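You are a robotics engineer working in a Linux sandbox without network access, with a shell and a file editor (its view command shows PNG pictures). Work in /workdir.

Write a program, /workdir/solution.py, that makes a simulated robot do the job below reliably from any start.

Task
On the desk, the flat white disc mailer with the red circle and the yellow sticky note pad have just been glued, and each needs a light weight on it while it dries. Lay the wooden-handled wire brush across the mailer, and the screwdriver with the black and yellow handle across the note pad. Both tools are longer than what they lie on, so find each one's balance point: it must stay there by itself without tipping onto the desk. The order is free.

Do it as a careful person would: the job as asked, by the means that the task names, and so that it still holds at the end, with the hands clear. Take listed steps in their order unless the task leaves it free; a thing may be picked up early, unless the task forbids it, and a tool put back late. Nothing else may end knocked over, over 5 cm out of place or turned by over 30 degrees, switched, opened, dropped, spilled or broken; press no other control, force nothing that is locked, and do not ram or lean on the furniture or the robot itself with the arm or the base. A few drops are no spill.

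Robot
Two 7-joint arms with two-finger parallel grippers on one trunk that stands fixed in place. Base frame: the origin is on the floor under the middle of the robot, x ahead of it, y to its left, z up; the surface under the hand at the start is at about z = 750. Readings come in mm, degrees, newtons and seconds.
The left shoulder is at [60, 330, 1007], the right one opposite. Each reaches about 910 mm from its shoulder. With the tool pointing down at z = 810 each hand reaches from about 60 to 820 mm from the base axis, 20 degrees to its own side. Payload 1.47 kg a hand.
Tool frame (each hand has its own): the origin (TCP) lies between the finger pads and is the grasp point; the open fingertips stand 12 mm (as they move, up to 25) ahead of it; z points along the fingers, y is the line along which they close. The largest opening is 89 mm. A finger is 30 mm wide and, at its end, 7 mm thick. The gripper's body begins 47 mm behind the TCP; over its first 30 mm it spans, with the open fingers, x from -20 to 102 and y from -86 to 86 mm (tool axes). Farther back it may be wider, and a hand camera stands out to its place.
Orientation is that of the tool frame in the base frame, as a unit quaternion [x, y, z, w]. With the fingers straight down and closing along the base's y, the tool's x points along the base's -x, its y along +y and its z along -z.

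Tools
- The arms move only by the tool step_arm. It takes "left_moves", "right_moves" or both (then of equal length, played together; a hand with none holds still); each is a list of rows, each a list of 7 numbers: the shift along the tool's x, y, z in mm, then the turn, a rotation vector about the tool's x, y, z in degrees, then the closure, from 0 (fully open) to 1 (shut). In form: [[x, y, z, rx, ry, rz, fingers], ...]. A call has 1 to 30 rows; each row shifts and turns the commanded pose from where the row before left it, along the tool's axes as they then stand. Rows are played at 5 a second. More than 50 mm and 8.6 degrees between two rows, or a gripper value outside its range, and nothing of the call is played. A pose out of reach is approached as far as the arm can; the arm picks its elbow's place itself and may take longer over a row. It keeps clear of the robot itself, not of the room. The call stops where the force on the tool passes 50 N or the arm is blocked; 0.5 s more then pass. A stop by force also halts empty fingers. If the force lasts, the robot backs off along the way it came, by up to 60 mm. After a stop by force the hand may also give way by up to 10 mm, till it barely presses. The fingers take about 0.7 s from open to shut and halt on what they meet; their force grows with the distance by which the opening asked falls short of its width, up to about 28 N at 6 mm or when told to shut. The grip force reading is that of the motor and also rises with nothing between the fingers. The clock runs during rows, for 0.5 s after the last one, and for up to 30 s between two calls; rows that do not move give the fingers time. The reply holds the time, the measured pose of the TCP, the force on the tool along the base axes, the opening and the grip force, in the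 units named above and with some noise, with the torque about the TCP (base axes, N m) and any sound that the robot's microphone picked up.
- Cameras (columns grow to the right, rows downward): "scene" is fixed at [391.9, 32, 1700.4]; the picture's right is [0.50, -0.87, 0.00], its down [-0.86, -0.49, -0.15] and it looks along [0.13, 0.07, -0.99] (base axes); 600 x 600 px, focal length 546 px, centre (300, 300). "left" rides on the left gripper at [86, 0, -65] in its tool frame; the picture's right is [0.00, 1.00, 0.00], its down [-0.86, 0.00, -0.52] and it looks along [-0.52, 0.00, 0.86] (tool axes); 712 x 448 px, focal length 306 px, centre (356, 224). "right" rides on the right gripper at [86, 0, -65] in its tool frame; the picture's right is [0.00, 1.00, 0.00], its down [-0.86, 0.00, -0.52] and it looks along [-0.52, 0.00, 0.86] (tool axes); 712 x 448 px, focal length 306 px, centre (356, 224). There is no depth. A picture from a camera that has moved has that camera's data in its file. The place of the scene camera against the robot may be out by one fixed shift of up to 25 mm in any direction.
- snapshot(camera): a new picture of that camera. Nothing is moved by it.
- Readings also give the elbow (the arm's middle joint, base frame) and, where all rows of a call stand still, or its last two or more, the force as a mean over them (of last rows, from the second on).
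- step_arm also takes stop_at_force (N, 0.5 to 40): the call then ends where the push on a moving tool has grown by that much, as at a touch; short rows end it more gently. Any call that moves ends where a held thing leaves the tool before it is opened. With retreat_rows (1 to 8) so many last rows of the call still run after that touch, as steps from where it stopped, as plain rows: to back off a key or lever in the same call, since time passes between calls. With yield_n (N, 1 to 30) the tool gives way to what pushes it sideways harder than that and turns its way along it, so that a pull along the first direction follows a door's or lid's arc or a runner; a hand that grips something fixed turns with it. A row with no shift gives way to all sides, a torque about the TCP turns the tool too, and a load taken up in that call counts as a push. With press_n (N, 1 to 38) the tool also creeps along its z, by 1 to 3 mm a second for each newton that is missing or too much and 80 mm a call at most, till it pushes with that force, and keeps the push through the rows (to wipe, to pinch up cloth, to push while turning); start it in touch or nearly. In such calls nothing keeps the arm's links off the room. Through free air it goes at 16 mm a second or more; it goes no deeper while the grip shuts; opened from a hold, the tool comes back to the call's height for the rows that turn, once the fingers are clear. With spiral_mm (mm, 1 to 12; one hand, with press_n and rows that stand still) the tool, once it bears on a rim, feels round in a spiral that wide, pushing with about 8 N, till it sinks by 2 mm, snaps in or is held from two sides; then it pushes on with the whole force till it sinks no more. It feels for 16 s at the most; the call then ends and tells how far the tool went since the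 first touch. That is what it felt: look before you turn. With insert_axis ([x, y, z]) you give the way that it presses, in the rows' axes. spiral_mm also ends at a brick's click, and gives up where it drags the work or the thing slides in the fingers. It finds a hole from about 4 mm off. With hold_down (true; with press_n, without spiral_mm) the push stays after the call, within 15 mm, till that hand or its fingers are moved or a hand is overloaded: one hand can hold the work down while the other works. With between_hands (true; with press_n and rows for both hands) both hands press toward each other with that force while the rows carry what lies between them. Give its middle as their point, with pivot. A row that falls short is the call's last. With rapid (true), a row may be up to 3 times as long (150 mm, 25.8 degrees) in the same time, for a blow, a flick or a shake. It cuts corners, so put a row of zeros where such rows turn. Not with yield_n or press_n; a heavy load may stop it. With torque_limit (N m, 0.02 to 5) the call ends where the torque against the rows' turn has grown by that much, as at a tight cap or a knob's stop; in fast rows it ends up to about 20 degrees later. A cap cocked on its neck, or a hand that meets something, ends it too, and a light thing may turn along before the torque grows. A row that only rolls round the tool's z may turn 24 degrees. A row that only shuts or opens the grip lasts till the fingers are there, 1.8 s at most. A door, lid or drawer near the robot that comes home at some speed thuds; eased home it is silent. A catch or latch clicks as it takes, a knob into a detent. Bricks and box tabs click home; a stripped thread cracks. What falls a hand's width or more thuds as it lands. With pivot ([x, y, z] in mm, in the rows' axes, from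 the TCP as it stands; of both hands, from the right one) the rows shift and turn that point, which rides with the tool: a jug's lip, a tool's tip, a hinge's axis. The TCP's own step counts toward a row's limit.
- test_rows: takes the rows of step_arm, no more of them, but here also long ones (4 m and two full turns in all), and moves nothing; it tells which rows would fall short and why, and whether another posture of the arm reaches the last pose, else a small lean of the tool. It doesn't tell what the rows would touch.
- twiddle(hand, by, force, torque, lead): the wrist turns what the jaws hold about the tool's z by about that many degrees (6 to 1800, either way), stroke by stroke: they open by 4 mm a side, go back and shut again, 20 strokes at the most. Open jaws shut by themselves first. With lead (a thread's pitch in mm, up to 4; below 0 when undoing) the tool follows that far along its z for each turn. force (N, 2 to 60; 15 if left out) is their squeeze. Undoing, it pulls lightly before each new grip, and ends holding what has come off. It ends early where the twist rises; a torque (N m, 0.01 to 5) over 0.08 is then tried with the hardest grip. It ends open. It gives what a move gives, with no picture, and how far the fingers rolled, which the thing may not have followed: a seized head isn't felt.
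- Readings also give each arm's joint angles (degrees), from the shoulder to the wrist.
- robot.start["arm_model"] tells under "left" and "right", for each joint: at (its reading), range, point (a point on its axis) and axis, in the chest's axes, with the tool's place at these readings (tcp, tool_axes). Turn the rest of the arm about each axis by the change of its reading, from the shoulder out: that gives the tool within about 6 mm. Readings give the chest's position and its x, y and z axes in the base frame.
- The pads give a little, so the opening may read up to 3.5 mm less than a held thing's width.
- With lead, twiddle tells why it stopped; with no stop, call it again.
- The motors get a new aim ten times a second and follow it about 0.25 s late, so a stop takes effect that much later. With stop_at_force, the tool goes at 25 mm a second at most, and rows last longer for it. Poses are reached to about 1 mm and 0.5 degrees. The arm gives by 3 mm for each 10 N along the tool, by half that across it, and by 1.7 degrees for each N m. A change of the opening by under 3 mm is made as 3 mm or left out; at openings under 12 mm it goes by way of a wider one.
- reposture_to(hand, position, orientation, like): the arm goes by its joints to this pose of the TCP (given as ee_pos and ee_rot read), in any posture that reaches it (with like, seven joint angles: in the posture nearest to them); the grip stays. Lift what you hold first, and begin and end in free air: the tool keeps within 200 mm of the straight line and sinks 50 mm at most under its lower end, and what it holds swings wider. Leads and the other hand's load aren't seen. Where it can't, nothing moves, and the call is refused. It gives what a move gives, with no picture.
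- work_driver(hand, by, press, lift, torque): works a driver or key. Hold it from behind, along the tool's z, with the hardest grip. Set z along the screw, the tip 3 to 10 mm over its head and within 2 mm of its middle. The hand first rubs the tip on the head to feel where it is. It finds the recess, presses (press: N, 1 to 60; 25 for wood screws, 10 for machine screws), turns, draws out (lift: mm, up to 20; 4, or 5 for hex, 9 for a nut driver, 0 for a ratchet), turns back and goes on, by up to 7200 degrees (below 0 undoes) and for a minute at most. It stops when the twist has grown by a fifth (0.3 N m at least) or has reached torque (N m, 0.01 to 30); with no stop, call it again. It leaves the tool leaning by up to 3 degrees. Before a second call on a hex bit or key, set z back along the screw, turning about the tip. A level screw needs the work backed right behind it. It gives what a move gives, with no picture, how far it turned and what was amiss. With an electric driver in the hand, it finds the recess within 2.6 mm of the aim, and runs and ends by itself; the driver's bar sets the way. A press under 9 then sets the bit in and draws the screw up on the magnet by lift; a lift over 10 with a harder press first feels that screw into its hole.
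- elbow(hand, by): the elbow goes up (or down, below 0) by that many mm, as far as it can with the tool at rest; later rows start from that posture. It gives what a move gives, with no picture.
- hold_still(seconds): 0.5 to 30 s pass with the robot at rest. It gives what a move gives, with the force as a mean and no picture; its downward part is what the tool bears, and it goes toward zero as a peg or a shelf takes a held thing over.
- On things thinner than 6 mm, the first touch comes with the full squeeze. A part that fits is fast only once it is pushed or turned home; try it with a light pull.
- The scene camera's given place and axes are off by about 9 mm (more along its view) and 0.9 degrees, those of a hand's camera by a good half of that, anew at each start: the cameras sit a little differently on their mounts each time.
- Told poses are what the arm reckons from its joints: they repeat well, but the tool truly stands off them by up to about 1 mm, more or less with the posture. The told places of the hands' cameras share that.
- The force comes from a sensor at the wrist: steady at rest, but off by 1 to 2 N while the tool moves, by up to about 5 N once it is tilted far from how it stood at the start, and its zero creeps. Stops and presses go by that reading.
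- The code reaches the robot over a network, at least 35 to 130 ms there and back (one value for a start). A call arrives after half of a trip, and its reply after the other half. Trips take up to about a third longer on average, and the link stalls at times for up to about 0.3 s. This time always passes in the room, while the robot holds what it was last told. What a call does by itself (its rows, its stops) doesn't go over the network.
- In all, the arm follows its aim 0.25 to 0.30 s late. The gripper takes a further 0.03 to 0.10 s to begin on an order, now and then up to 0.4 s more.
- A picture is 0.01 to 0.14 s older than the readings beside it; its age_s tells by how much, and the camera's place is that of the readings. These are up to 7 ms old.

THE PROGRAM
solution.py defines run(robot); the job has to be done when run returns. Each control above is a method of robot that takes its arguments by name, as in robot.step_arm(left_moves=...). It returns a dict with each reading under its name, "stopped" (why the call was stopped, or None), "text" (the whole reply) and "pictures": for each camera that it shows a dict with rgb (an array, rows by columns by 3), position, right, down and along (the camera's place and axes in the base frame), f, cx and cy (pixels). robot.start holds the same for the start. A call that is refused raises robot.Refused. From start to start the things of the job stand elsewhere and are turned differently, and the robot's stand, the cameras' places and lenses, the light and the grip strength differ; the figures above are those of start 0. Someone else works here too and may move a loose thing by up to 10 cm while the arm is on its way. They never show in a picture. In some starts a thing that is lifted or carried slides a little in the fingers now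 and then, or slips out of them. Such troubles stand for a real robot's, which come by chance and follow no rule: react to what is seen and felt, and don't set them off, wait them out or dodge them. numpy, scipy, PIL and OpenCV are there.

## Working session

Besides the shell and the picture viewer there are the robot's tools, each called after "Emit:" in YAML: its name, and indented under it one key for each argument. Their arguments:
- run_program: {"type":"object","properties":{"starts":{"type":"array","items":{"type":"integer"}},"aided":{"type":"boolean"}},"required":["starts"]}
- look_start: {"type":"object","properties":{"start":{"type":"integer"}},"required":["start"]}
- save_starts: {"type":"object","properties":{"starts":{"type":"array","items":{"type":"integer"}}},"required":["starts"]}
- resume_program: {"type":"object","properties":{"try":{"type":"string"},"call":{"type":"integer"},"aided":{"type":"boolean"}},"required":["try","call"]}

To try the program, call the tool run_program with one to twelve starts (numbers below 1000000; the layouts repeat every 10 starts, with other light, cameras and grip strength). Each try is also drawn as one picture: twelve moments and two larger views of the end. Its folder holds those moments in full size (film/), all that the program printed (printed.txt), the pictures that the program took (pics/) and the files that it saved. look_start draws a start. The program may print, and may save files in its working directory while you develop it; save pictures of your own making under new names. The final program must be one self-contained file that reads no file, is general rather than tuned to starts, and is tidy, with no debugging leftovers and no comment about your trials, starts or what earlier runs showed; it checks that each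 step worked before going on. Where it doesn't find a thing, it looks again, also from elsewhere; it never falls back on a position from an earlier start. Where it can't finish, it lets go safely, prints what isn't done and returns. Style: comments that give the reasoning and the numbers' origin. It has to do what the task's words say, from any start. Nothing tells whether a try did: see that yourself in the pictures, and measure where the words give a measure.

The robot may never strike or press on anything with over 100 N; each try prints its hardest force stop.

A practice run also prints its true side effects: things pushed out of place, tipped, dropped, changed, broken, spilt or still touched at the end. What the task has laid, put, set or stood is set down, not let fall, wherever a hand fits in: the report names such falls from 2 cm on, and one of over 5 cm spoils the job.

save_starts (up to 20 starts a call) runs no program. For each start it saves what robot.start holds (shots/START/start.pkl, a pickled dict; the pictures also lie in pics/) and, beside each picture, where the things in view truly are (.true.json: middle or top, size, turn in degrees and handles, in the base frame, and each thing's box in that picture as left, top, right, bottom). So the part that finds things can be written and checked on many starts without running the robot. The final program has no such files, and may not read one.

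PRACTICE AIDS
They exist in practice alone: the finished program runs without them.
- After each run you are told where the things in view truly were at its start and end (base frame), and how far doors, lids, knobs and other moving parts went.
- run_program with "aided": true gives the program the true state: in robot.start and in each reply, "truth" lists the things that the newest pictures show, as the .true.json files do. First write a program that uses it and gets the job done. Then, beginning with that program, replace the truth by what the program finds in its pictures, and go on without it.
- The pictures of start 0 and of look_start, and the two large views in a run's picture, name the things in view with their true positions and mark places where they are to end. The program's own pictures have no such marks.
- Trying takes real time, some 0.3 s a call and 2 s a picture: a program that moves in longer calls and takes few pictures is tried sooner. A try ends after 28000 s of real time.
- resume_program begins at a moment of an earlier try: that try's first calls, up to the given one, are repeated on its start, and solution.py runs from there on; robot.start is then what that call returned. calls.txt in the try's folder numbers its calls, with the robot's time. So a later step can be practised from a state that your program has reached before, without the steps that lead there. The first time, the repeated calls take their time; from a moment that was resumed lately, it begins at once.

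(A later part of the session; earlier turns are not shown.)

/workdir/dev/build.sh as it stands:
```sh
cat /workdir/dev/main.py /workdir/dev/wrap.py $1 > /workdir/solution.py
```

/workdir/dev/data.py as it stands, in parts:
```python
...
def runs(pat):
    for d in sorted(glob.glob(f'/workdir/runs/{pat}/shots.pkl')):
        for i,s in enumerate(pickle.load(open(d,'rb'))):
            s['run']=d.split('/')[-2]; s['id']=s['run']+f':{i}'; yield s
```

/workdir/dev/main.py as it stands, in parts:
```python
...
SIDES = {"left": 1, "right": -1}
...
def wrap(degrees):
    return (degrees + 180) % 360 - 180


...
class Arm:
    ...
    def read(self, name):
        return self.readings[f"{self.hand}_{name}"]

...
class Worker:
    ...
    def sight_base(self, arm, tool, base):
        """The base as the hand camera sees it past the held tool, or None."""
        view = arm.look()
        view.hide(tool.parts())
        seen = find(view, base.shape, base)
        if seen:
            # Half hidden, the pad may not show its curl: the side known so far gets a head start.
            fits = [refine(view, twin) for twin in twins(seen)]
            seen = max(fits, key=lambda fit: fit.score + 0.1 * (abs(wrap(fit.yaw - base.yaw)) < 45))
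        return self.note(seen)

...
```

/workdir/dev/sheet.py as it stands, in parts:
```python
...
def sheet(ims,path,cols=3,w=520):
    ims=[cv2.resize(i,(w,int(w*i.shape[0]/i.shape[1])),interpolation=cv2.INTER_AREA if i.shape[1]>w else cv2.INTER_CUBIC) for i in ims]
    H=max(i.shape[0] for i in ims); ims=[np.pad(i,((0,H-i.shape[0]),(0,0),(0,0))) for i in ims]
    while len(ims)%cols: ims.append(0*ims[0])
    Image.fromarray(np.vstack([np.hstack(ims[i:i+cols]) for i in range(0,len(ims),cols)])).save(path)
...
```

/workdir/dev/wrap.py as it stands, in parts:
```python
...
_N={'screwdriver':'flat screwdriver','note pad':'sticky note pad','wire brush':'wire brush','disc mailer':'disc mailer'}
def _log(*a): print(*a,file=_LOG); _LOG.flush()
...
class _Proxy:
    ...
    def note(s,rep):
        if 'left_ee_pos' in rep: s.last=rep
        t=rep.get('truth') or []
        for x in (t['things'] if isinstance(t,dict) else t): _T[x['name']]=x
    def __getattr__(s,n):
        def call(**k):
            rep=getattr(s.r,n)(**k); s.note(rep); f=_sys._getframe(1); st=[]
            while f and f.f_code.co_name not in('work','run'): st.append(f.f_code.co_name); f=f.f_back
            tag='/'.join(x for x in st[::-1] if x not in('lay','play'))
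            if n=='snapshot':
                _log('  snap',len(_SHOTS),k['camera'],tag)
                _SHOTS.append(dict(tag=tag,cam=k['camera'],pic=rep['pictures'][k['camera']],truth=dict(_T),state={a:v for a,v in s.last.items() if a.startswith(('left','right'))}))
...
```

```bash
cd /workdir && cat dev/data.py dev/sheet.py dev/t_plan.py; ls runs; sh dev/build.sh
```

```text
import pickle,json,glob,os,numpy as np
NAMES={'screwdriver':'flat screwdriver','pad':'sticky note pad','brush':'wire brush','mailer':'disc mailer'}
def starts(ids=None):
    for d in sorted(glob.glob('/workdir/shots/*'),key=lambda d:int(os.path.basename(d))):
        i=int(os.path.basename(d))
        if ids is not None and i not in ids: continue
        s=pickle.load(open(d+'/start.pkl','rb')); T={}
        for c in('scene','left','right'):
            for t in json.load(open(f'{d}/pics/000_{c}.true.json'))['things']: T[t['name']]=t
        for c in('scene','left','right'):
            yield dict(id=f'{i}{c[0]}',tag='start',cam=c,pic=s['pictures'][c],truth=T,state=s)
def runs(pat):
    for d in sorted(glob.glob(f'/workdir/runs/{pat}/shots.pkl')):
        for i,s in enumerate(pickle.load(open(d,'rb'))):
            s['run']=d.split('/')[-2]; s['id']=s['run']+f':{i}'; yield s
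import pickle,sys,numpy as np,cv2
from PIL import Image
def sheet(ims,path,cols=3,w=520):
    ims=[cv2.resize(i,(w,int(w*i.shape[0]/i.shape[1])),interpolation=cv2.INTER_AREA if i.shape[1]>w else cv2.INTER_CUBIC) for i in ims]
    H=max(i.shape[0] for i in ims); ims=[np.pad(i,((0,H-i.shape[0]),(0,0),(0,0))) for i in ims]
    while len(ims)%cols: ims.append(0*ims[0])
    Image.fromarray(np.vstack([np.hstack(ims[i:i+cols]) for i in range(0,len(ims),cols)])).save(path)
def proj(p,X):
    d=np.asarray(X,float)-p['position']; z=d@p['along']
    return np.stack([p['cx']+p['f']*(d@p['right'])/z,p['cy']+p['f']*(d@p['down'])/z],-1)
def crop(p,X,mm,out=400):
    c=proj(p,X); r=mm*p['f']/((np.array(X)-p['position'])@p['along']); k=out/(2*r)
    M=np.array([[k,0,out/2-k*c[0]],[0,k,out/2-k*c[1]]])
    return cv2.warpAffine(p['rgb'],M,(out,out),flags=cv2.INTER_CUBIC),M
import sys,time; sys.path.insert(0,'/workdir/dev')
from main import *; from data import *
SH={'screwdriver':SCREWDRIVER,'pad':PAD,'brush':BRUSH,'mailer':MAILER}
def layout(T):
    K={k:Thing(SH[k],np.array([*T[NAMES[k]]['centre'][:2],DESK]),T[NAMES[k]]['yaw']) for k in SH}
    K['mixer']=Thing(MIXER,np.array([*T['audio mixer mic level knob']['centre'][:2],DESK])+(122,-97,0),0); return K
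if __name__=='__main__':
  for s in starts(range(10)):
    if s['cam']!='scene': continue
    K=layout(s['truth'])
    for a,b in(('screwdriver','pad'),('brush','mailer')):
        t0=time.process_time(); O=[v for k,v in K.items() if k not in(a,b)]; g,r=choose(K[a],K[b],O,all_grasps(K[a]))
        room=min(gap(r.tool.at(footprint(r.tool.shape)),p) for o in O for p in o.parts())
        print(s['id'],a[:3],tuple(g),'turn %.0f h %.0f cost %.0f room %.0f'%(wrap(r.tool.yaw-K[a].yaw),r.height-DESK,r.cost,room),'slant %.0f'%slant_on_pad(r.tool,K[b]) if b=='pad' else '',K[b].local(r.tool.balance_point())[:2].round(),'%.1fs'%(time.process_time()-t0),end=' | '); K[a]=r.tool
    print()
002_start0
003_start3
003_start7
003_start8
004_start7
005_start10
```

Emit:
run_program:
  starts: [0,1]
  aided: true

```text
start 0: the program ran to its end; ended at 163 s after 69 calls; force stops 0; side effects: none; picture: runs/006_start0/film.png
truly, at the start (base frame, mm): flat screwdriver middle [469.0, 165.0, 765.0], turned 92.0 degrees; sticky note pad middle [448.0, -13.0, 753.0], turned -44.0 degrees; wire brush middle [742.0, 184.0, 770.0], turned -10.0 degrees; disc mailer middle [712.0, 30.0, 756.0], turned 116.0 degrees; audio mixer mic level knob middle [583.0, -130.0, 788.0], turned to 0.0 degrees (shut 0.0, open 270.0); remote control power key middle [714.0, 423.0, 976.0], slid to -0.0 (shut 0.0, open 3.0); audio mixer guest level knob middle [583.0, -168.0, 788.0], turned to 0.0 degrees (shut 0.0, open 270.0); audio mixer mic pan knob middle [608.0, -130.0, 791.0], turned to 135.0 degrees (shut 0.0, open 270.0); audio mixer guest pan knob middle [608.0, -168.0, 791.0], turned to 135.0 degrees (shut 0.0, open 270.0); audio mixer mic bass knob middle [633.0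, -130.0, 794.0], turned to 135.0 degrees (shut 0.0, open 270.0); audio mixer deck level knob middle [583.0, -206.0, 788.0], turned to 0.0 degrees (shut 0.0, open 270.0); audio mixer guest bass knob middle [633.0, -168.0, 794.0], turned to 135.0 degrees (shut 0.0, open 270.0); audio mixer deck pan knob middle [608.0, -206.0, 791.0], turned to 135.0 degrees (shut 0.0, open 270.0); remote control input key middle [751.0, 416.0, 976.0], slid to -0.0 (shut 0.0, open 3.0); audio mixer mic treble knob middle [659.0, -130.0, 797.0], turned to 135.0 degrees (shut 0.0, open 270.0); audio mixer computer level knob middle [583.0, -244.0, 788.0], turned to 135.0 degrees (shut 0.0, open 270.0)
truly, at the end (base frame, mm): flat screwdriver middle [442.0, 8.0, 771.0], turned 149.0 degrees; sticky note pad middle [448.0, -13.0, 753.0], turned -44.0 degrees; wire brush middle [679.0, 37.0, 782.0], turned -10.0 degrees; disc mailer middle [712.0, 30.0, 756.0], turned 116.0 degrees; remote control power key middle [714.0, 423.0, 976.0], slid to -0.0 (shut 0.0, open 3.0)
truly, parts that move: audio mixer mic level knob turns from 0 (shut) to 270 (open) degrees: 0 at the start, 0 to 0 on the way, 0 at the end; remote control power key slides from 0 (shut) to 3 (open) mm: -0 at the start, -0 to -0 on the way, -0 at the end; audio mixer guest level knob turns from 0 (shut) to 270 (open) degrees: 0 at the start, 0 to 0 on the way, 0 at the end; audio mixer mic pan knob turns from 0 (shut) to 270 (open) degrees: 135 at the start, 135 to 135 on the way, 135 at the end; audio mixer guest pan knob turns from 0 (shut) to 270 (open) degrees: 135 at the start, 135 to 135 on the way, 135 at the end; audio mixer mic bass knob turns from 0 (shut) to 270 (open) degrees: 135 at the start, 135 to 135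 on the way, 135 at the end; audio mixer deck level knob turns from 0 (shut) to 270 (open) degrees: 0 at the start, 0 to 0 on the way, 0 at the end; audio mixer guest bass knob turns from 0 (shut) to 270 (open) degrees: 135 at the start, 135 to 135 on the way, 135 at the end
Done: the screwdriver across the note pad.
Done: the wire brush across the disc mailer.

start 1: the program ran to its end; ended at 134 s after 56 calls; force stops 0; side effects: none; picture: runs/006_start1/film.png
truly, at the start (base frame, mm): flat screwdriver middle [389.0, 116.0, 765.0], turned 81.0 degrees; sticky note pad middle [400.0, -300.0, 753.0], turned 73.0 degrees; wire brush middle [506.0, 99.0, 770.0], turned -114.0 degrees; disc mailer middle [697.0, -8.0, 756.0], turned 11.0 degrees; audio mixer mic level knob middle [533.0, -180.0, 788.0], turned to 0.0 degrees (shut 0.0, open 270.0); audio mixer guest level knob middle [533.0, -218.0, 788.0], turned to 0.0 degrees (shut 0.0, open 270.0); audio mixer deck level knob middle [533.0, -256.0, 788.0], turned to 0.0 degrees (shut 0.0, open 270.0); audio mixer mic pan knob middle [558.0, -180.0, 791.0], turned to 135.0 degrees (shut 0.0, open 270.0); audio mixer guest pan knob middle [558.0, -218.0, 791.0], turned to 135.0 degrees (shut 0.0, open 270.0); audio mixer deck pan knob middle [558.0, -256.0, 791.0], turned to 135.0 degrees (shut 0.0, open 270.0); audio mixer mic bass knob middle [583.0, -180.0, 794.0], turned to 135.0 degrees (shut 0.0, open 270.0); audio mixer guest bass knob middle [583.0, -218.0, 794.0], turned to 135.0 degrees (shut 0.0, open 270.0); audio mixer computer level knob middle [533.0, -294.0, 788.0], turned to 135.0 degrees (shut 0.0, open 270.0); audio mixer deck bass knob middle [583.0, -256.0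, 794.0], turned to 135.0 degrees (shut 0.0, open 270.0); audio mixer computer pan knob middle [558.0, -294.0, 791.0], turned to 135.0 degrees (shut 0.0, open 270.0); audio mixer mic treble knob middle [609.0, -180.0, 797.0], turned to 135.0 degrees (shut 0.0, open 270.0)
truly, at the end (base frame, mm): flat screwdriver middle [391.0, -273.0, 771.0], turned 78.0 degrees; sticky note pad middle [400.0, -300.0, 753.0], turned 73.0 degrees; wire brush middle [705.0, 17.0, 782.0], turned -110.0 degrees; disc mailer middle [697.0, -8.0, 756.0], turned 11.0 degrees; audio mixer main fader middle [559.0, -372.0, 792.0], slid to 30.0 (shut 0.0, open 60.0); audio mixer computer level knob middle [533.0, -294.0, 788.0], turned to 135.0 degrees (shut 0.0, open 270.0); audio mixer computer pan knob middle [558.0, -294.0, 791.0], turned to 135.0 degrees (shut 0.0, open 270.0); audio mixer deck level knob middle [533.0, -256.0, 788.0], turned to 0.0 degrees (shut 0.0, open 270.0); audio mixer computer bass knob middle [583.0, -294.0, 794.0], turned to 135.0 degrees (shut 0.0, open 270.0); audio mixer deck pan knob middle [558.0, -256.0, 791.0], turned to 135.0 degrees (shut 0.0, open 270.0)
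truly, parts that move: audio mixer mic level knob turns from 0 (shut) to 270 (open) degrees: 0 at the start, 0 to 0 on the way, 0 at the end; audio mixer guest level knob turns from 0 (shut) to 270 (open) degrees: 0 at the start, 0 to 0 on the way, 0 at the end; audio mixer deck level knob turns from 0 (shut) to 270 (open) degrees: 0 at the start, 0 to 0 on the way, 0 at the end; audio mixer mic pan knob turns from 0 (shut) to 270 (open) degrees: 135 at the start, 135 to 135 on the way, 135 at the end; audio mixer guest pan knob turns from 0 (shut) to 270 (open) degrees: 135 at the start, 135 to 135 on the way, 135 at the end; audio mixer deck pan knob turns from 0 (shut) to 270 (open) degrees: 135 at the start, 135 to 135 on the way, 135 at the end; audio mixer mic bass knob turns from 0 (shut) to 270 (open) degrees: 135 at the start, 135 to 135 on the way, 135 at the end; audio mixer guest bass knob turns from 0 (shut) to 270 (open) degrees: 135 at the start, 135 to 135 on the way, 135 at the end
Done: the screwdriver across the note pad.
Done: the wire brush across the disc mailer.
```

```bash
cd /workdir; cut -c1-190 runs/006_start0/log.txt
```

```text
    1.8 l prepare/rise [455.4, 319.0, 1080.4] F [0.0, 0.0, -0.2] w 88.7 [67, -29, -50, 114, -22, 86, -158] 
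    4.5 l prepare/reposture [279.9, 449.9, 1080.0] F [-0.1, 0.0, 0.4] w 88.7 [-28, -45, 0, 135, 0, 90, -88] 
  snap 0 left prepare/g/measure_mount/look
# measure_mount left [4.3 3.  0.1] (0.5s)
    6.4 r prepare/rise [456.0, -76.8, 1080.0] F [0.0, 0.0, -0.1] w 88.7 [28, -2, 4, 100, 0, 81, -148] 
    8.5 r prepare/reposture [279.8, -449.9, 1080.2] F [0.1, 0.2, 0.1] w 88.7 [-28, -45, 0, 135, 0, 90, -88] 
  snap 1 right prepare/g/measure_mount/look
# measure_mount right [-5.3  1.2  9.5] (0.4s)
  snap 2 scene survey/scene
# find screwdriver [477.4 169.9 750. ] 92.2 s=0.43 ERR [ 4.6 -8.6] 0.2 tilt 0 (1.6s)
# find wire brush [755.2 196.6 750. ] -10.7 s=0.62 ERR [10.8 14.7] -0.7 tilt 0 (1.7s)
# find disc mailer [730.9  35.9 750. ] 116.4 s=0.63 ERR [ -3.  -19.6] 0.4 tilt 0 (2.2s)
# find note pad [457.3  -8.6 750. ] 136.0 s=0.72 ERR [3.7 9.6] -180.0 tilt 0 (2.4s)
# find mixer [ 722.6 -232.   750. ] 0.0 s=0.44 (0.9s)
    20.2 r inspect_mixer/look_down/move/reposture [469.9, -99.8, 1030.3] F [0.2, 0.1, 0.2] w 88.7 [27, -2, 2, 108, 0, 73, 0] 
    22.6 r inspect_mixer/look_down/move [632.8, -231.7, 969.3] F [0.4, 0.0, -0.3] w 88.7 [17, 8, -7, 113, -3, 39, 12] 
  snap 3 right inspect_mixer/look_down/look
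# find mixer [ 706.7 -224.9  750. ] -0.1 s=0.38 (0.8s)
# choose ('left', -42, 33, 180, 0) -> [438.  -3. 756.] 121 h=781 cost=18 slant 15 (0.3s)
    26.1 r inspect/use/park [469.9, -99.3, 1028.4] F [0.0, 0.0, 0.1] w 88.7 [26, -2, 4, 109, 0, 73, 1] 
    28.6 r inspect/use/park/reposture [279.8, -449.9, 1079.9] F [0.2, 0.1, 0.2] w 88.7 [-28, -45, 0, 135, 0, 90, -88] 
    31.3 l inspect/look_down/move/reposture [470.1, 99.4, 1029.9] F [0.0, 0.1, 0.2] w 88.7 [28, -2, 2, 108, 0, 73, 0] 
    33.1 l inspect/look_down/move [457.1, -7.9, 970.4] F [0.2, 0.0, 0.3] w 88.7 [33, -3, 8, 127, 1, 36, 0] 
  snap 4 left inspect/look_down/look
# find note pad [447.2 -10.6 750. ] -134.9 s=0.63 ERR [-2.2  1.1] -90.9 tilt 0 (2.6s)
    37.3 l g/find_curl/move [474.3, -33.9, 834.8] F [0.0, 0.0, 0.1] w 88.7 [36, 24, 6, 108, -3, 48, 2] 
  snap 5 left g/find_curl/look
# find_curl note pad [447.4 -10.4 750. ] -44.9 s=0.52 ERR [-2.2  1.4] -0.9 tilt 0 (0.7s)
    39.5 l inspect/look_down/rise [475.0, -33.9, 899.7] F [0.1, -0.1, -0.1] w 88.7 [36, 19, 6, 104, -2, 57, 1] 
    42.1 l inspect/look_down/move [479.1, 117.2, 970.7] F [-0.1, -0.2, 0.2] w 88.7 [20, -5, -1, 126, 23, 54, -81] 
  snap 6 left inspect/look_down/look
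# find screwdriver [469.6 166.2 750. ] 91.9 s=0.33 ERR [ 1.2 -0.7] -0.1 tilt 0 (0.7s)
# lies_well False [-100.2  132.6    0. ] (0.0s)
# choose ('left', -42, 33, 180, 0) -> [443.  11. 756.] 140 h=781 cost=20 slant 5 (0.2s)
    45.3 l pick_up/move [471.1, 124.6, 828.4] F [0.1, 0.1, 0.1] w 54.8 [24, 10, 2, 130, 0, 40, -62] 
  snap 7 left pick_up/look
# find screwdriver [546.9 140.4 750. ] 96.1 s=0.30 ERR [1.6 2. ] 1.1 tilt 1 (0.9s)
# choose ('left', -42, 33, 180, 0) -> [443.  11. 756.] 140 h=781 cost=19 slant 5 (0.1s)
    48.3 l pick_up/move [551.9, 93.5, 829.1] F [0.0, -0.2, 0.1] w 54.8 [24, 24, 2, 109, -1, 47, -57] 
  snap 8 left pick_up/look
# find screwdriver [547.9 138.8 750. ] 96.0 s=0.35 ERR [-0.1  1.1] 1.0 tilt 0 (1.1s)
    52.8 l pick_up/lower [552.7, 96.9, 778.3] F [0.0, 0.0, 0.1] w 54.8 [24, 29, 2, 111, -1, 40, -57] 
    54.2 l pick_up/grip [552.7, 96.8, 778.6] F [-0.2, -0.1, 0.3] w 33.1 [24, 29, 2, 111, -1, 40, -57] 
# choose ('left', -42, 33, 180, 0) -> [443.  11. 756.] 140 h=781 cost=20 slant 5 (0.3s)
    56.5 l bring/carry/move [552.2, 97.2, 809.8] F [0.0, -0.1, -0.8] w 33.1 [23, 26, 2, 110, -1, 44, -58] 
    59.5 l bring/carry/move [474.9, -15.9, 809.6] F [-0.1, 0.1, -0.9] w 33.1 [44, 25, -4, 111, 2, 44, -2] 
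  snap 9 left bring/g/sight_base/look
# find note pad [445.7 -15.8 750. ] -138.5 s=0.35 ERR [ 0.3 -3.6] -94.5 tilt 0 (2.5s)
# sight_base note pad [445.5 -15.6 750. ] -138.3 s=0.36 ERR [ 0.  -3.6] -94.3 tilt 0 (3.0s)
# choose ('left', -42, 33, 180, 0) -> [439. -34. 756.] -153 h=781 cost=21 slant 15 (0.2s)
    66.2 l bring/carry/move [476.1, -16.1, 809.7] F [0.1, -0.2, -0.7] w 33.1 [54, 26, -15, 111, 9, 44, 60] 
  snap 10 left bring/g/sight_base/look
# find note pad [446.8 -11.1 750. ] -45.3 s=0.49 ERR [-2.2  0.5] -1.3 tilt 0 (2.6s)
# sight_base note pad [446.9 -11.1 750. ] -45.2 s=0.49 ERR [-2.1  0.6] -1.2 tilt 0 (3.3s)
# choose ('left', -42, 33, 180, 0) -> [441.   8. 756.] 150 h=781 cost=21 slant 15 (0.3s)
    72.9 l bring/carry/move [477.8, -12.7, 810.2] F [-0.2, 0.1, -0.8] w 33.1 [43, 25, -4, 111, 3, 44, 7] 
  snap 11 left bring/g/sight_base/look
# find note pad [443.  -17.6 750. ] -137.8 s=0.38 ERR [-0.4 -6.7] -93.8 tilt 0 (2.6s)
# sight_base note pad [443.  -17.6 750. ] -137.8 s=0.38 ERR [-0.4 -6.7] -93.8 tilt 0 (3.3s)
# choose ('left', -42, 33, 180, 0) -> [436. -36. 756.] -153 h=781 cost=21 slant 15 (0.2s)
    79.5 l bring/carry/move [473.9, -17.1, 810.2] F [0.0, 0.0, -0.7] w 33.1 [54, 26, -16, 111, 10, 44, 60] 
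  snap 12 left bring/g/sight_base/look
# find note pad [447.3 -11.4 750. ] -44.3 s=0.52 ERR [-1.6  0.7] -0.3 tilt 0 (2.2s)
# sight_base note pad [447.1 -11.2 750. ] -44.6 s=0.52 ERR [-1.9  0.7] -0.6 tilt 0 (2.8s)
# choose ('left', -42, 33, 180, 0) -> [441.   8. 756.] 150 h=781 cost=21 slant 15 (0.2s)
    85.7 l bring/carry/move [477.6, -13.1, 810.2] F [0.1, 0.0, -0.9] w 33.1 [44, 25, -5, 111, 3, 44, 8] 
  snap 13 left bring/g/sight_base/look
# find note pad [442.7 -17.4 750. ] -137.4 s=0.36 ERR [-0.7 -6.8] -93.4 tilt 0 (2.7s)
# sight_base note pad [447.2 -11.2 750. ] -47.9 s=0.27 ERR [-1.8  0.8] -3.9 tilt 0 (3.3s)
    90.2 l set_down/lower [478.8, -12.6, 802.6] F [-0.1, -0.2, -0.8] w 33.1 [44, 26, -5, 111, 3, 43, 7] 
    94.6 l set_down/lower [479.7, -13.3, 784.9] F [0.3, -0.7, 0.0] w 33.1 [44, 28, -5, 111, 3, 41, 8] stopped in row 19 (left hand): the force on the tool changed by as much as was asked; th
    95.8 l set_down/let_go/grip [479.7, -13.3, 784.9] F [0.2, -0.2, 0.0] w 41.5 [44, 28, -5, 111, 3, 41, 8] 
    98.2 l set_down/let_go/move [479.4, -13.1, 834.5] F [-0.1, 0.0, -0.1] w 41.5 [44, 23, -5, 110, 2, 47, 8] 
    99.8 l verify/look_down/rise [479.4, -12.0, 900.1] F [0.0, -0.1, 0.1] w 41.5 [43, 17, -5, 106, 2, 56, 8] 
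    101.4 l verify/look_down/move [487.9, -17.8, 969.8] F [-0.1, -0.1, -0.1] w 88.7 [45, 3, -5, 120, -6, 38, 14] 
  snap 14 left verify/look_down/look
# find screwdriver [442.5   9.5 756. ] 148.6 s=0.27 ERR [ 0.3 -1.6] -0.4 tilt 0 (1.0s)
# find note pad [446.1 -12.4 750. ] -137.7 s=0.58 ERR [-1.8 -0.9] -93.7 tilt 0 (2.6s)
# lies_well True [-5.  14.9  6. ] (0.0s)
    106.8 l survey/park [469.4, 99.7, 1030.3] F [-0.1, -0.3, 0.0] w 88.7 [39, -2, -9, 109, 0, 73, 0] 
    109.3 l survey/park/reposture [279.9, 450.3, 1079.5] F [0.0, -0.2, 0.3] w 88.7 [-28, -45, 0, 135, 0, 90, -88] 
  snap 15 scene survey/scene
# find screwdriver [456.6   9.6 750. ] 148.4 s=0.41 ERR [-11.6  -8.9] -0.6 tilt 0 (0.9s)
# find wire brush [754.8 196.6 750. ] -10.6 s=0.62 ERR [10.4 14.6] -0.6 tilt 0 (1.2s)
# find disc mailer [730.9  35.9 750. ] 116.4 s=0.63 ERR [ -3.  -19.6] 0.4 tilt 0 (2.1s)
# find note pad [456.6  -8.4 750. ] 136.4 s=0.66 ERR [3.  9.3] -179.6 tilt 0 (2.2s)
# choose ('left', 35, 30, 0, 16) -> [696.  42. 762.] -10 h=775 cost=13 (0.1s)
    118.5 l inspect/look_down/move/reposture [470.0, 99.4, 1030.3] F [-0.2, -0.2, 0.0] w 88.7 [27, -2, 2, 108, 0, 73, 0] 
    121.3 l inspect/look_down/move [731.0, 37.8, 970.1] F [0.0, -0.2, 0.2] w 88.7 [23, 39, 0, 67, 0, 54, 0] 
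  snap 16 left inspect/look_down/look
# find disc mailer [710.3  33.3 750. ] 116.6 s=0.59 ERR [3.7 0.1] 0.6 tilt 0 (1.9s)
    125.3 l inspect/look_down/move [754.6, 196.6, 970.2] F [-0.1, -0.1, -0.1] w 88.7 [15, 33, -6, 78, 4, 49, -2] 
  snap 17 left inspect/look_down/look
# find wire brush [736.9 186.7 750. ] -10.1 s=0.48 ERR [-5.5  1.8] -0.1 tilt 0 (1.4s)
# lies_well False [ 104.4 -120.6    0. ] (0.0s)
# choose ('left', 35, 30, 0, 8) -> [676.  39. 762.] -10 h=775 cost=13 (0.1s)
    128.9 l pick_up/move [770.8, 180.4, 841.4] F [-0.1, 0.2, 0.1] w 51.9 [15, 55, -5, 58, 4, 60, 0] 
  snap 18 left pick_up/look
# find wire brush [739.  186.3 750. ] -10.3 s=0.47 ERR [-3.3  1.7] -0.3 tilt 0 (1.6s)
    133.5 l pick_up/lower [773.5, 180.5, 792.4] F [0.0, -0.2, 0.1] w 51.9 [14, 60, -4, 57, 4, 56, 0] 
    134.9 l pick_up/grip [773.6, 180.5, 792.6] F [-0.1, -0.2, 0.3] w 29.9 [14, 60, -4, 57, 4, 56, 0] 
# choose ('left', 35, 30, 0, 8) -> [676.  39. 762.] -10 h=775 cost=13 (0.2s)
    136.9 l bring/carry/move [773.8, 179.9, 816.6] F [-0.1, -0.1, -1.1] w 29.9 [14, 58, -4, 56, 4, 58, 0] 
    139.9 l bring/carry/move [709.6, 33.6, 817.4] F [-0.2, -0.2, -1.1] w 29.9 [28, 53, -5, 64, 2, 55, 14] 
  snap 19 left bring/g/sight_base/look
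# find disc mailer [711.1  32.8 750. ] 117.1 s=0.55 ERR [ 2.9 -0.4] 1.1 tilt 0 (1.4s)
# sight_base disc mailer [711.1  32.8 750. ] 117.1 s=0.55 ERR [ 2.9 -0.4] 1.1 tilt 0 (1.7s)
    142.7 l set_down/lower [710.9, 32.6, 817.0] F [0.0, 0.0, -1.0] w 29.9 [28, 53, -5, 65, 2, 54, 14] 
    146.3 l set_down/lower [711.2, 32.5, 804.5] F [0.4, -0.2, 0.3] w 29.9 [28, 55, -4, 63, 2, 54, 14] stopped in row 16 (left hand): the force on the tool changed by as much as was asked; th
    147.6 l set_down/let_go/grip [711.2, 32.5, 804.5] F [-0.2, -0.1, 0.2] w 38.0 [28, 55, -4, 63, 2, 54, 14] 
    150.0 l set_down/let_go/move [711.2, 32.9, 854.9] F [-0.2, -0.2, 0.1] w 38.0 [28, 52, -4, 61, 2, 60, 14] 
    151.4 l verify/look_down/rise [711.3, 32.5, 899.8] F [-0.1, -0.2, 0.1] w 38.0 [28, 50, -4, 56, 2, 66, 14] 
    153.0 l verify/look_down/move [676.7, 38.7, 970.0] F [-0.2, -0.2, 0.3] w 88.7 [32, 28, -7, 85, -3, 48, 18] 
  snap 20 left verify/look_down/look
# find wire brush [675.2  39.6 762. ] -9.8 s=0.43 ERR [-4.2  1.9] 0.2 tilt 0 (3.1s)
# find disc mailer [709.7  32.4 750. ] 116.6 s=0.66 ERR [3.2 1. ] 0.6 tilt 0 (2.1s)
# lies_well True [ 1.2 -0.5 12. ] (0.0s)
    160.5 l survey/park [470.1, 100.1, 1030.3] F [0.0, -0.1, 0.2] w 88.4 [31, -2, -2, 108, 0, 73, 0] 
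    163.0 l survey/park/reposture [280.0, 449.9, 1079.6] F [0.0, -0.2, 0.2] w 88.7 [-28, -45, 0, 135, 0, 89, -88] 
  snap 21 scene survey/scene
# find screwdriver [456.6   9.2 750. ] 148.8 s=0.41 ERR [-11.8  -8.6] -0.2 tilt 0 (1.2s)
# find wire brush [693.   44.5 750. ] -9.8 s=0.47 ERR [12.5  9.8] 0.2 tilt 0 (1.3s)
# find disc mailer [730.7  35.7 750. ] 116.3 s=0.61 ERR [ -3.1 -19.3] 0.3 tilt 0 (2.3s)
# find note pad [456.6  -8.6 750. ] 46.4 s=0.67 ERR [3.2 9.1] 90.4 tilt 0 (2.2s)
```

View /workdir/runs/006_start0/film.png

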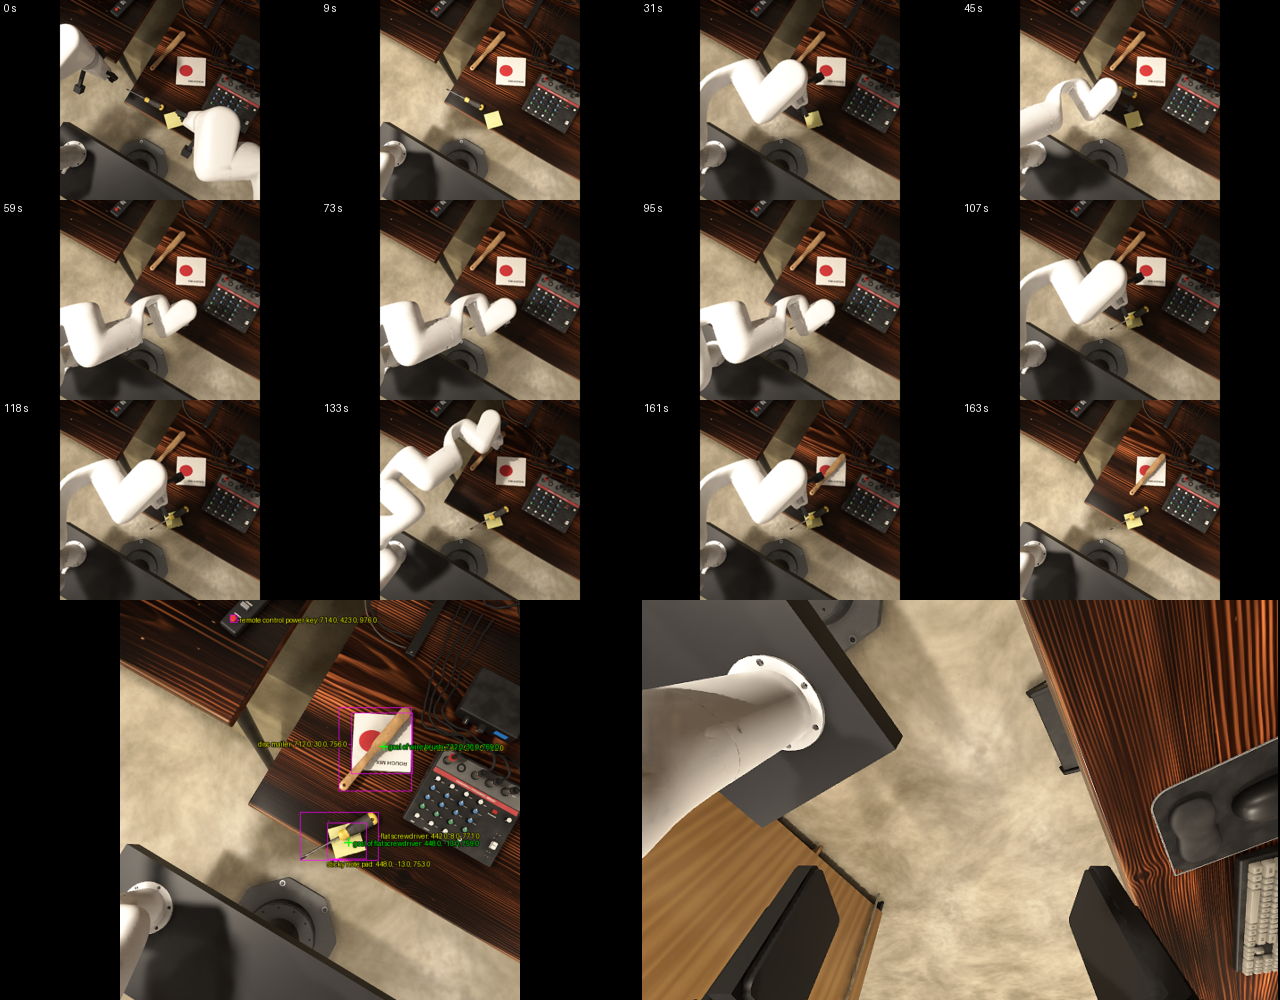

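```bash
cd /workdir && cat > dev/show.py <<'E'
import sys; sys.path.insert(0,'/workdir/dev')
from data import *; from sheet import *
pat=sys.argv[1]; ids=[int(a) for a in sys.argv[2].split(',')]
S=list(runs(pat)); ims=[]
for i in ids:
    im=np.ascontiguousarray(S[i]['pic']['rgb']).copy(); cv2.putText(im,f"{i} {S[i]['tag']}",(5,18),0,0.55,(0,255,255),1); ims.append(im)
sheet(ims,'/tmp/s.png',int(sys.argv[3]) if len(sys.argv)>3 else 3,int(sys.argv[4]) if len(sys.argv)>4 else 560)
E
python3 dev/show.py 006_start0 0,1,5,6,7,9,10,11,14; grep '^#' runs/006_start1/log.txt | cut -c1-150
```

```text
# measure_mount left [-1.9  3.4  6.5] (0.4s)
# measure_mount right [-3.8  3.2  6.8] (0.5s)
# find screwdriver [380.4 113.3 750. ] 80.9 s=0.31 ERR [-4.   8.1] -0.1 tilt 0 (1.5s)
# find wire brush [497.8 101.9 750. ] -113.9 s=0.47 ERR [ 0.7 -8.7] 0.1 tilt 0 (1.3s)
# find disc mailer [688.7  -6.5 750. ] 11.2 s=0.72 ERR [-7.9  3.1] 0.2 tilt 0 (1.7s)
# find note pad [ 394.1 -300.3  750. ] 72.6 s=0.76 ERR [-2.   5.6] -0.4 tilt 0 (1.9s)
# find mixer [ 649.3 -273.1  750. ] 0.3 s=0.39 (0.8s)
# find mixer [ 655.7 -276.2  750. ] 0.2 s=0.42 (0.8s)
# choose ('right', -42, 33, 0, 0) -> [ 385. -279.  756.] 78 h=781 cost=20 slant -5 (0.3s)
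# find note pad [ 399.6 -300.2  750. ] 72.9 s=0.68 ERR [-0.3  0.4] -0.1 tilt 0 (3.1s)
# find_curl note pad [ 400.6 -300.6  750. ] 72.9 s=0.51 ERR [-0.4 -0.8] -0.1 tilt 0 (0.7s)
# find screwdriver [387.6 110.5 750. ] 80.8 s=0.38 ERR [-5.6  0.5] -0.2 tilt 0 (1.1s)
# lies_well False [377.3 131.4   0. ] (0.0s)
# choose ('right', -42, 33, 0, 0) -> [ 392. -279.  756.] 78 h=781 cost=20 slant -5 (0.3s)
# find screwdriver [388.4 110.9 750. ] 80.6 s=0.32 ERR [-5.2 -0.2] -0.4 tilt 0 (1.1s)
# choose ('right', -42, 33, 0, 0) -> [ 392. -279.  756.] 78 h=781 cost=20 slant -5 (0.3s)
# find note pad [ 399.8 -300.6  750. ] 72.3 s=0.65 ERR [-0.6  0. ] -0.7 tilt 0 (2.7s)
# sight_base note pad [ 399.8 -300.6  750. ] 72.3 s=0.65 ERR [-0.6  0. ] -0.7 tilt 0 (3.4s)
# find screwdriver [ 390.3 -278.   756. ] 77.4 s=0.32 ERR [-5.  -0.3] -0.6 tilt 0 (1.0s)
# find note pad [ 399.6 -300.8  750. ] 72.6 s=0.76 ERR [-0.9  0.1] -0.4 tilt 0 (2.8s)
# lies_well True [ 8.2 19.9  6. ] (0.0s)
# find screwdriver [ 385.9 -278.3  750. ] 77.2 s=0.41 ERR [-6.2  3.9] -0.8 tilt 0 (1.4s)
# find wire brush [497.6 101.7 750. ] -113.8 s=0.47 ERR [ 0.9 -8.8] 0.2 tilt 0 (1.6s)
# find disc mailer [688.7  -6.5 750. ] 11.2 s=0.72 ERR [-7.9  3.1] 0.2 tilt 0 (2.2s)
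# find note pad [ 393.6 -300.1  750. ] -18.6 s=0.74 ERR [-1.9  6.1] -91.6 tilt 0 (2.4s)
# choose ('right', 35, 30, 180, 8) -> [701.  26. 762.] -110 h=775 cost=13 (0.2s)
# find disc mailer [697.   -8.7 750. ] 11.2 s=0.69 ERR [-0.1 -0.7] 0.2 tilt 0 (1.6s)
# find wire brush [506.7 101.2 750. ] -113.6 s=0.57 ERR [-2.3 -0.2] 0.4 tilt 0 (1.2s)
# lies_well False [-185.4  115.9    0. ] (0.0s)
# choose ('right', 35, 30, 180, 8) -> [709.  24. 762.] -110 h=775 cost=13 (0.1s)
# find wire brush [508.8 105.2 750. ] -113.8 s=0.51 ERR [-6.8  0.1] 0.2 tilt 0 (1.6s)
# choose ('right', 35, 30, 180, 8) -> [709.  24. 762.] -110 h=775 cost=13 (0.2s)
# find disc mailer [695.9  -8.8 750. ] 11.5 s=0.55 ERR [-1.3 -0.6] 0.5 tilt 0 (2.1s)
# sight_base disc mailer [695.9  -8.8 750. ] 11.4 s=0.55 ERR [-1.3 -0.6] 0.4 tilt 0 (2.5s)
# find wire brush [705.8  19.  762. ] -109.5 s=0.48 ERR [-2.1  0. ] 0.5 tilt 0 (1.6s)
# find disc mailer [696.5  -9.1 750. ] 11.2 s=0.73 ERR [-0.7 -1. ] 0.2 tilt 0 (2.2s)
# lies_well True [-3.6 -4.2 12. ] (0.0s)
# find screwdriver [ 385.9 -278.5  750. ] 77.1 s=0.41 ERR [-6.4  3.9] -0.9 tilt 0 (1.1s)
# find wire brush [702.2  23.5 750. ] -110.3 s=0.43 ERR [-5.2 -4.9] -0.3 tilt 0 (3.5s)
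# find disc mailer [688.9  -6.7 750. ] 11.3 s=0.73 ERR [-7.7  2.8] 0.3 tilt 0 (1.6s)
# find note pad [ 393.9 -299.6  750. ] 72.3 s=0.74 ERR [-1.4  6. ] -0.7 tilt 0 (2.2s)
```

View /tmp/s.png

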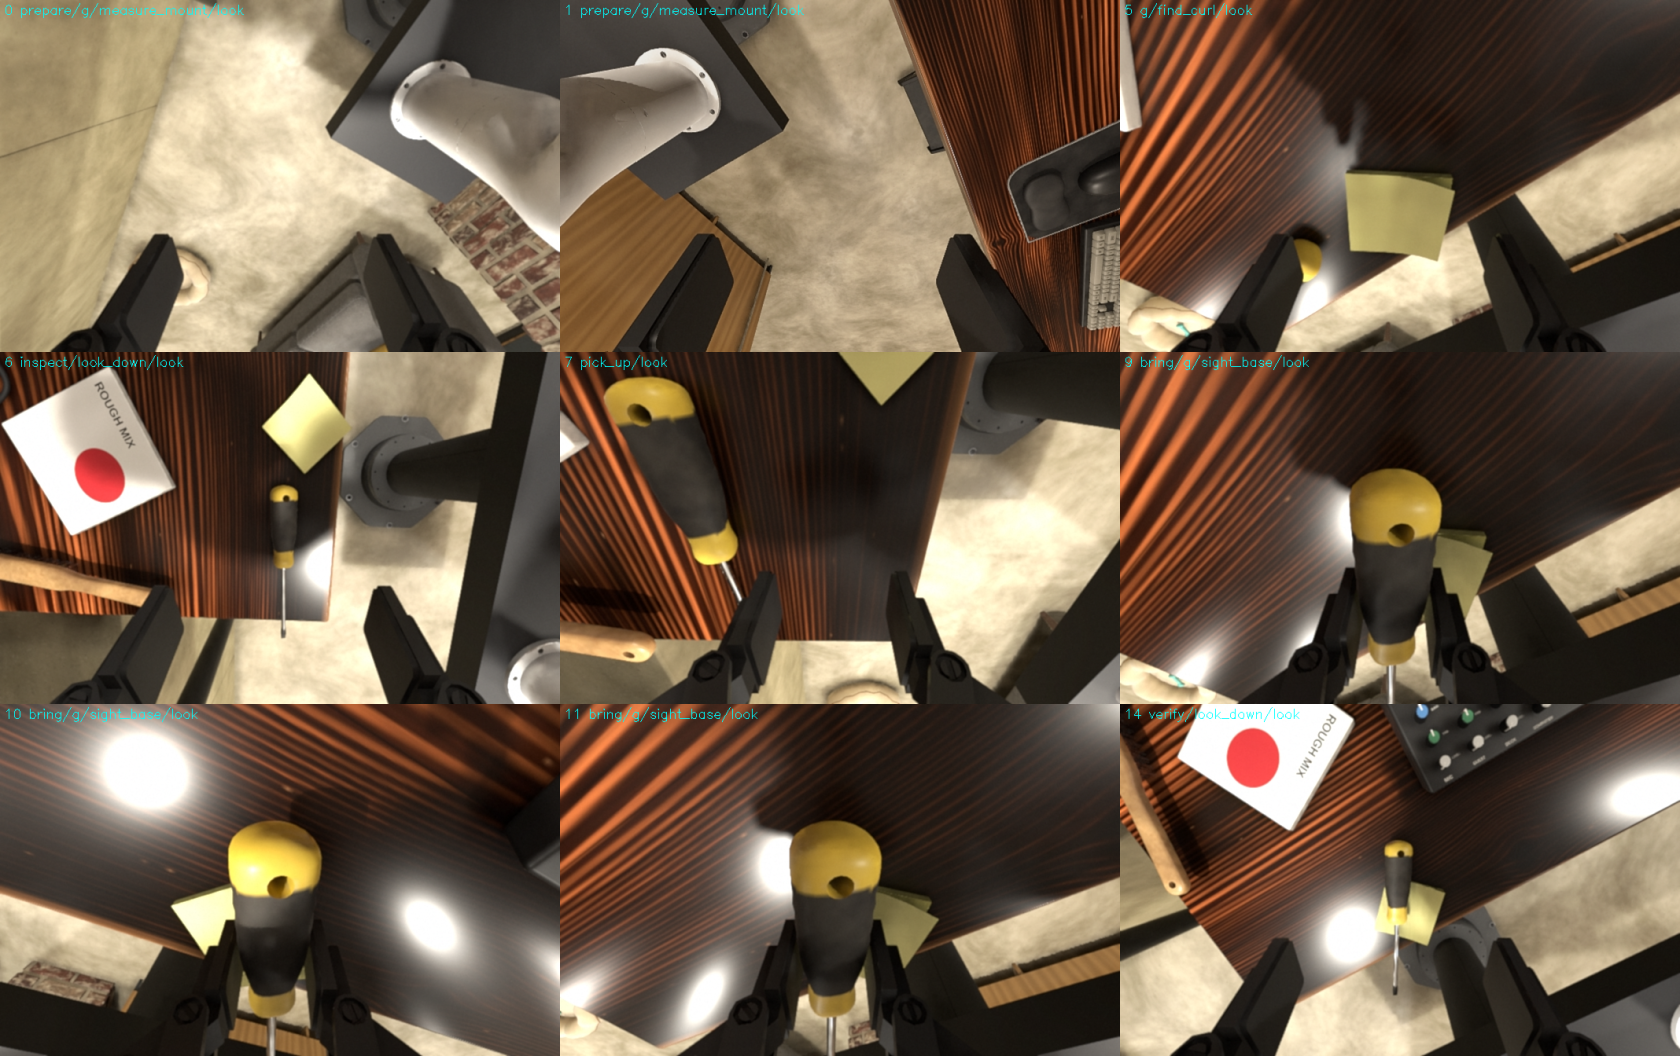

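```bash
cd /workdir && python3 - <<'E'
s=open('dev/main.py').read()
s=s.replace("fit.score + 0.1 * (abs(wrap(fit.yaw - base.yaw)) < 45)","fit.score + 1.0 * (abs(wrap(fit.yaw - base.yaw)) < 45)")
open('dev/main.py','w').write(s)
s=open('dev/wrap.py').read()
s=s.replace("""        for x in (t['things'] if isinstance(t,dict) else t): _T[x['name']]=x
""","""        for x in (t['things'] if isinstance(t,dict) else t):
            o=_T.get(x['name'])
            if o and x['name'] in _N.values() and (np.linalg.norm(np.subtract(o['centre'],x['centre']))>2.5 or o['tilt']!=x['tilt']):
                hs=[h for h in SIDES if s.last[h+'_grip_width']<36]; rel=''
                if hs: rel=' inhand '+str(((np.array(x['centre'])-s.last[hs[0]+'_ee_pos'])@Rotation.from_quat(s.last[hs[0]+'_ee_rot']).as_matrix()).round(1))
                _log('# TRUTH',x['name'],o['centre'],o['yaw'],'->',x['centre'],x['yaw'],'tilt',x['tilt'],rel)
            _T[x['name']]=x
""")
open('dev/wrap.py','w').write(s)
E
sh dev/build.sh
```

```text
(no output)
```

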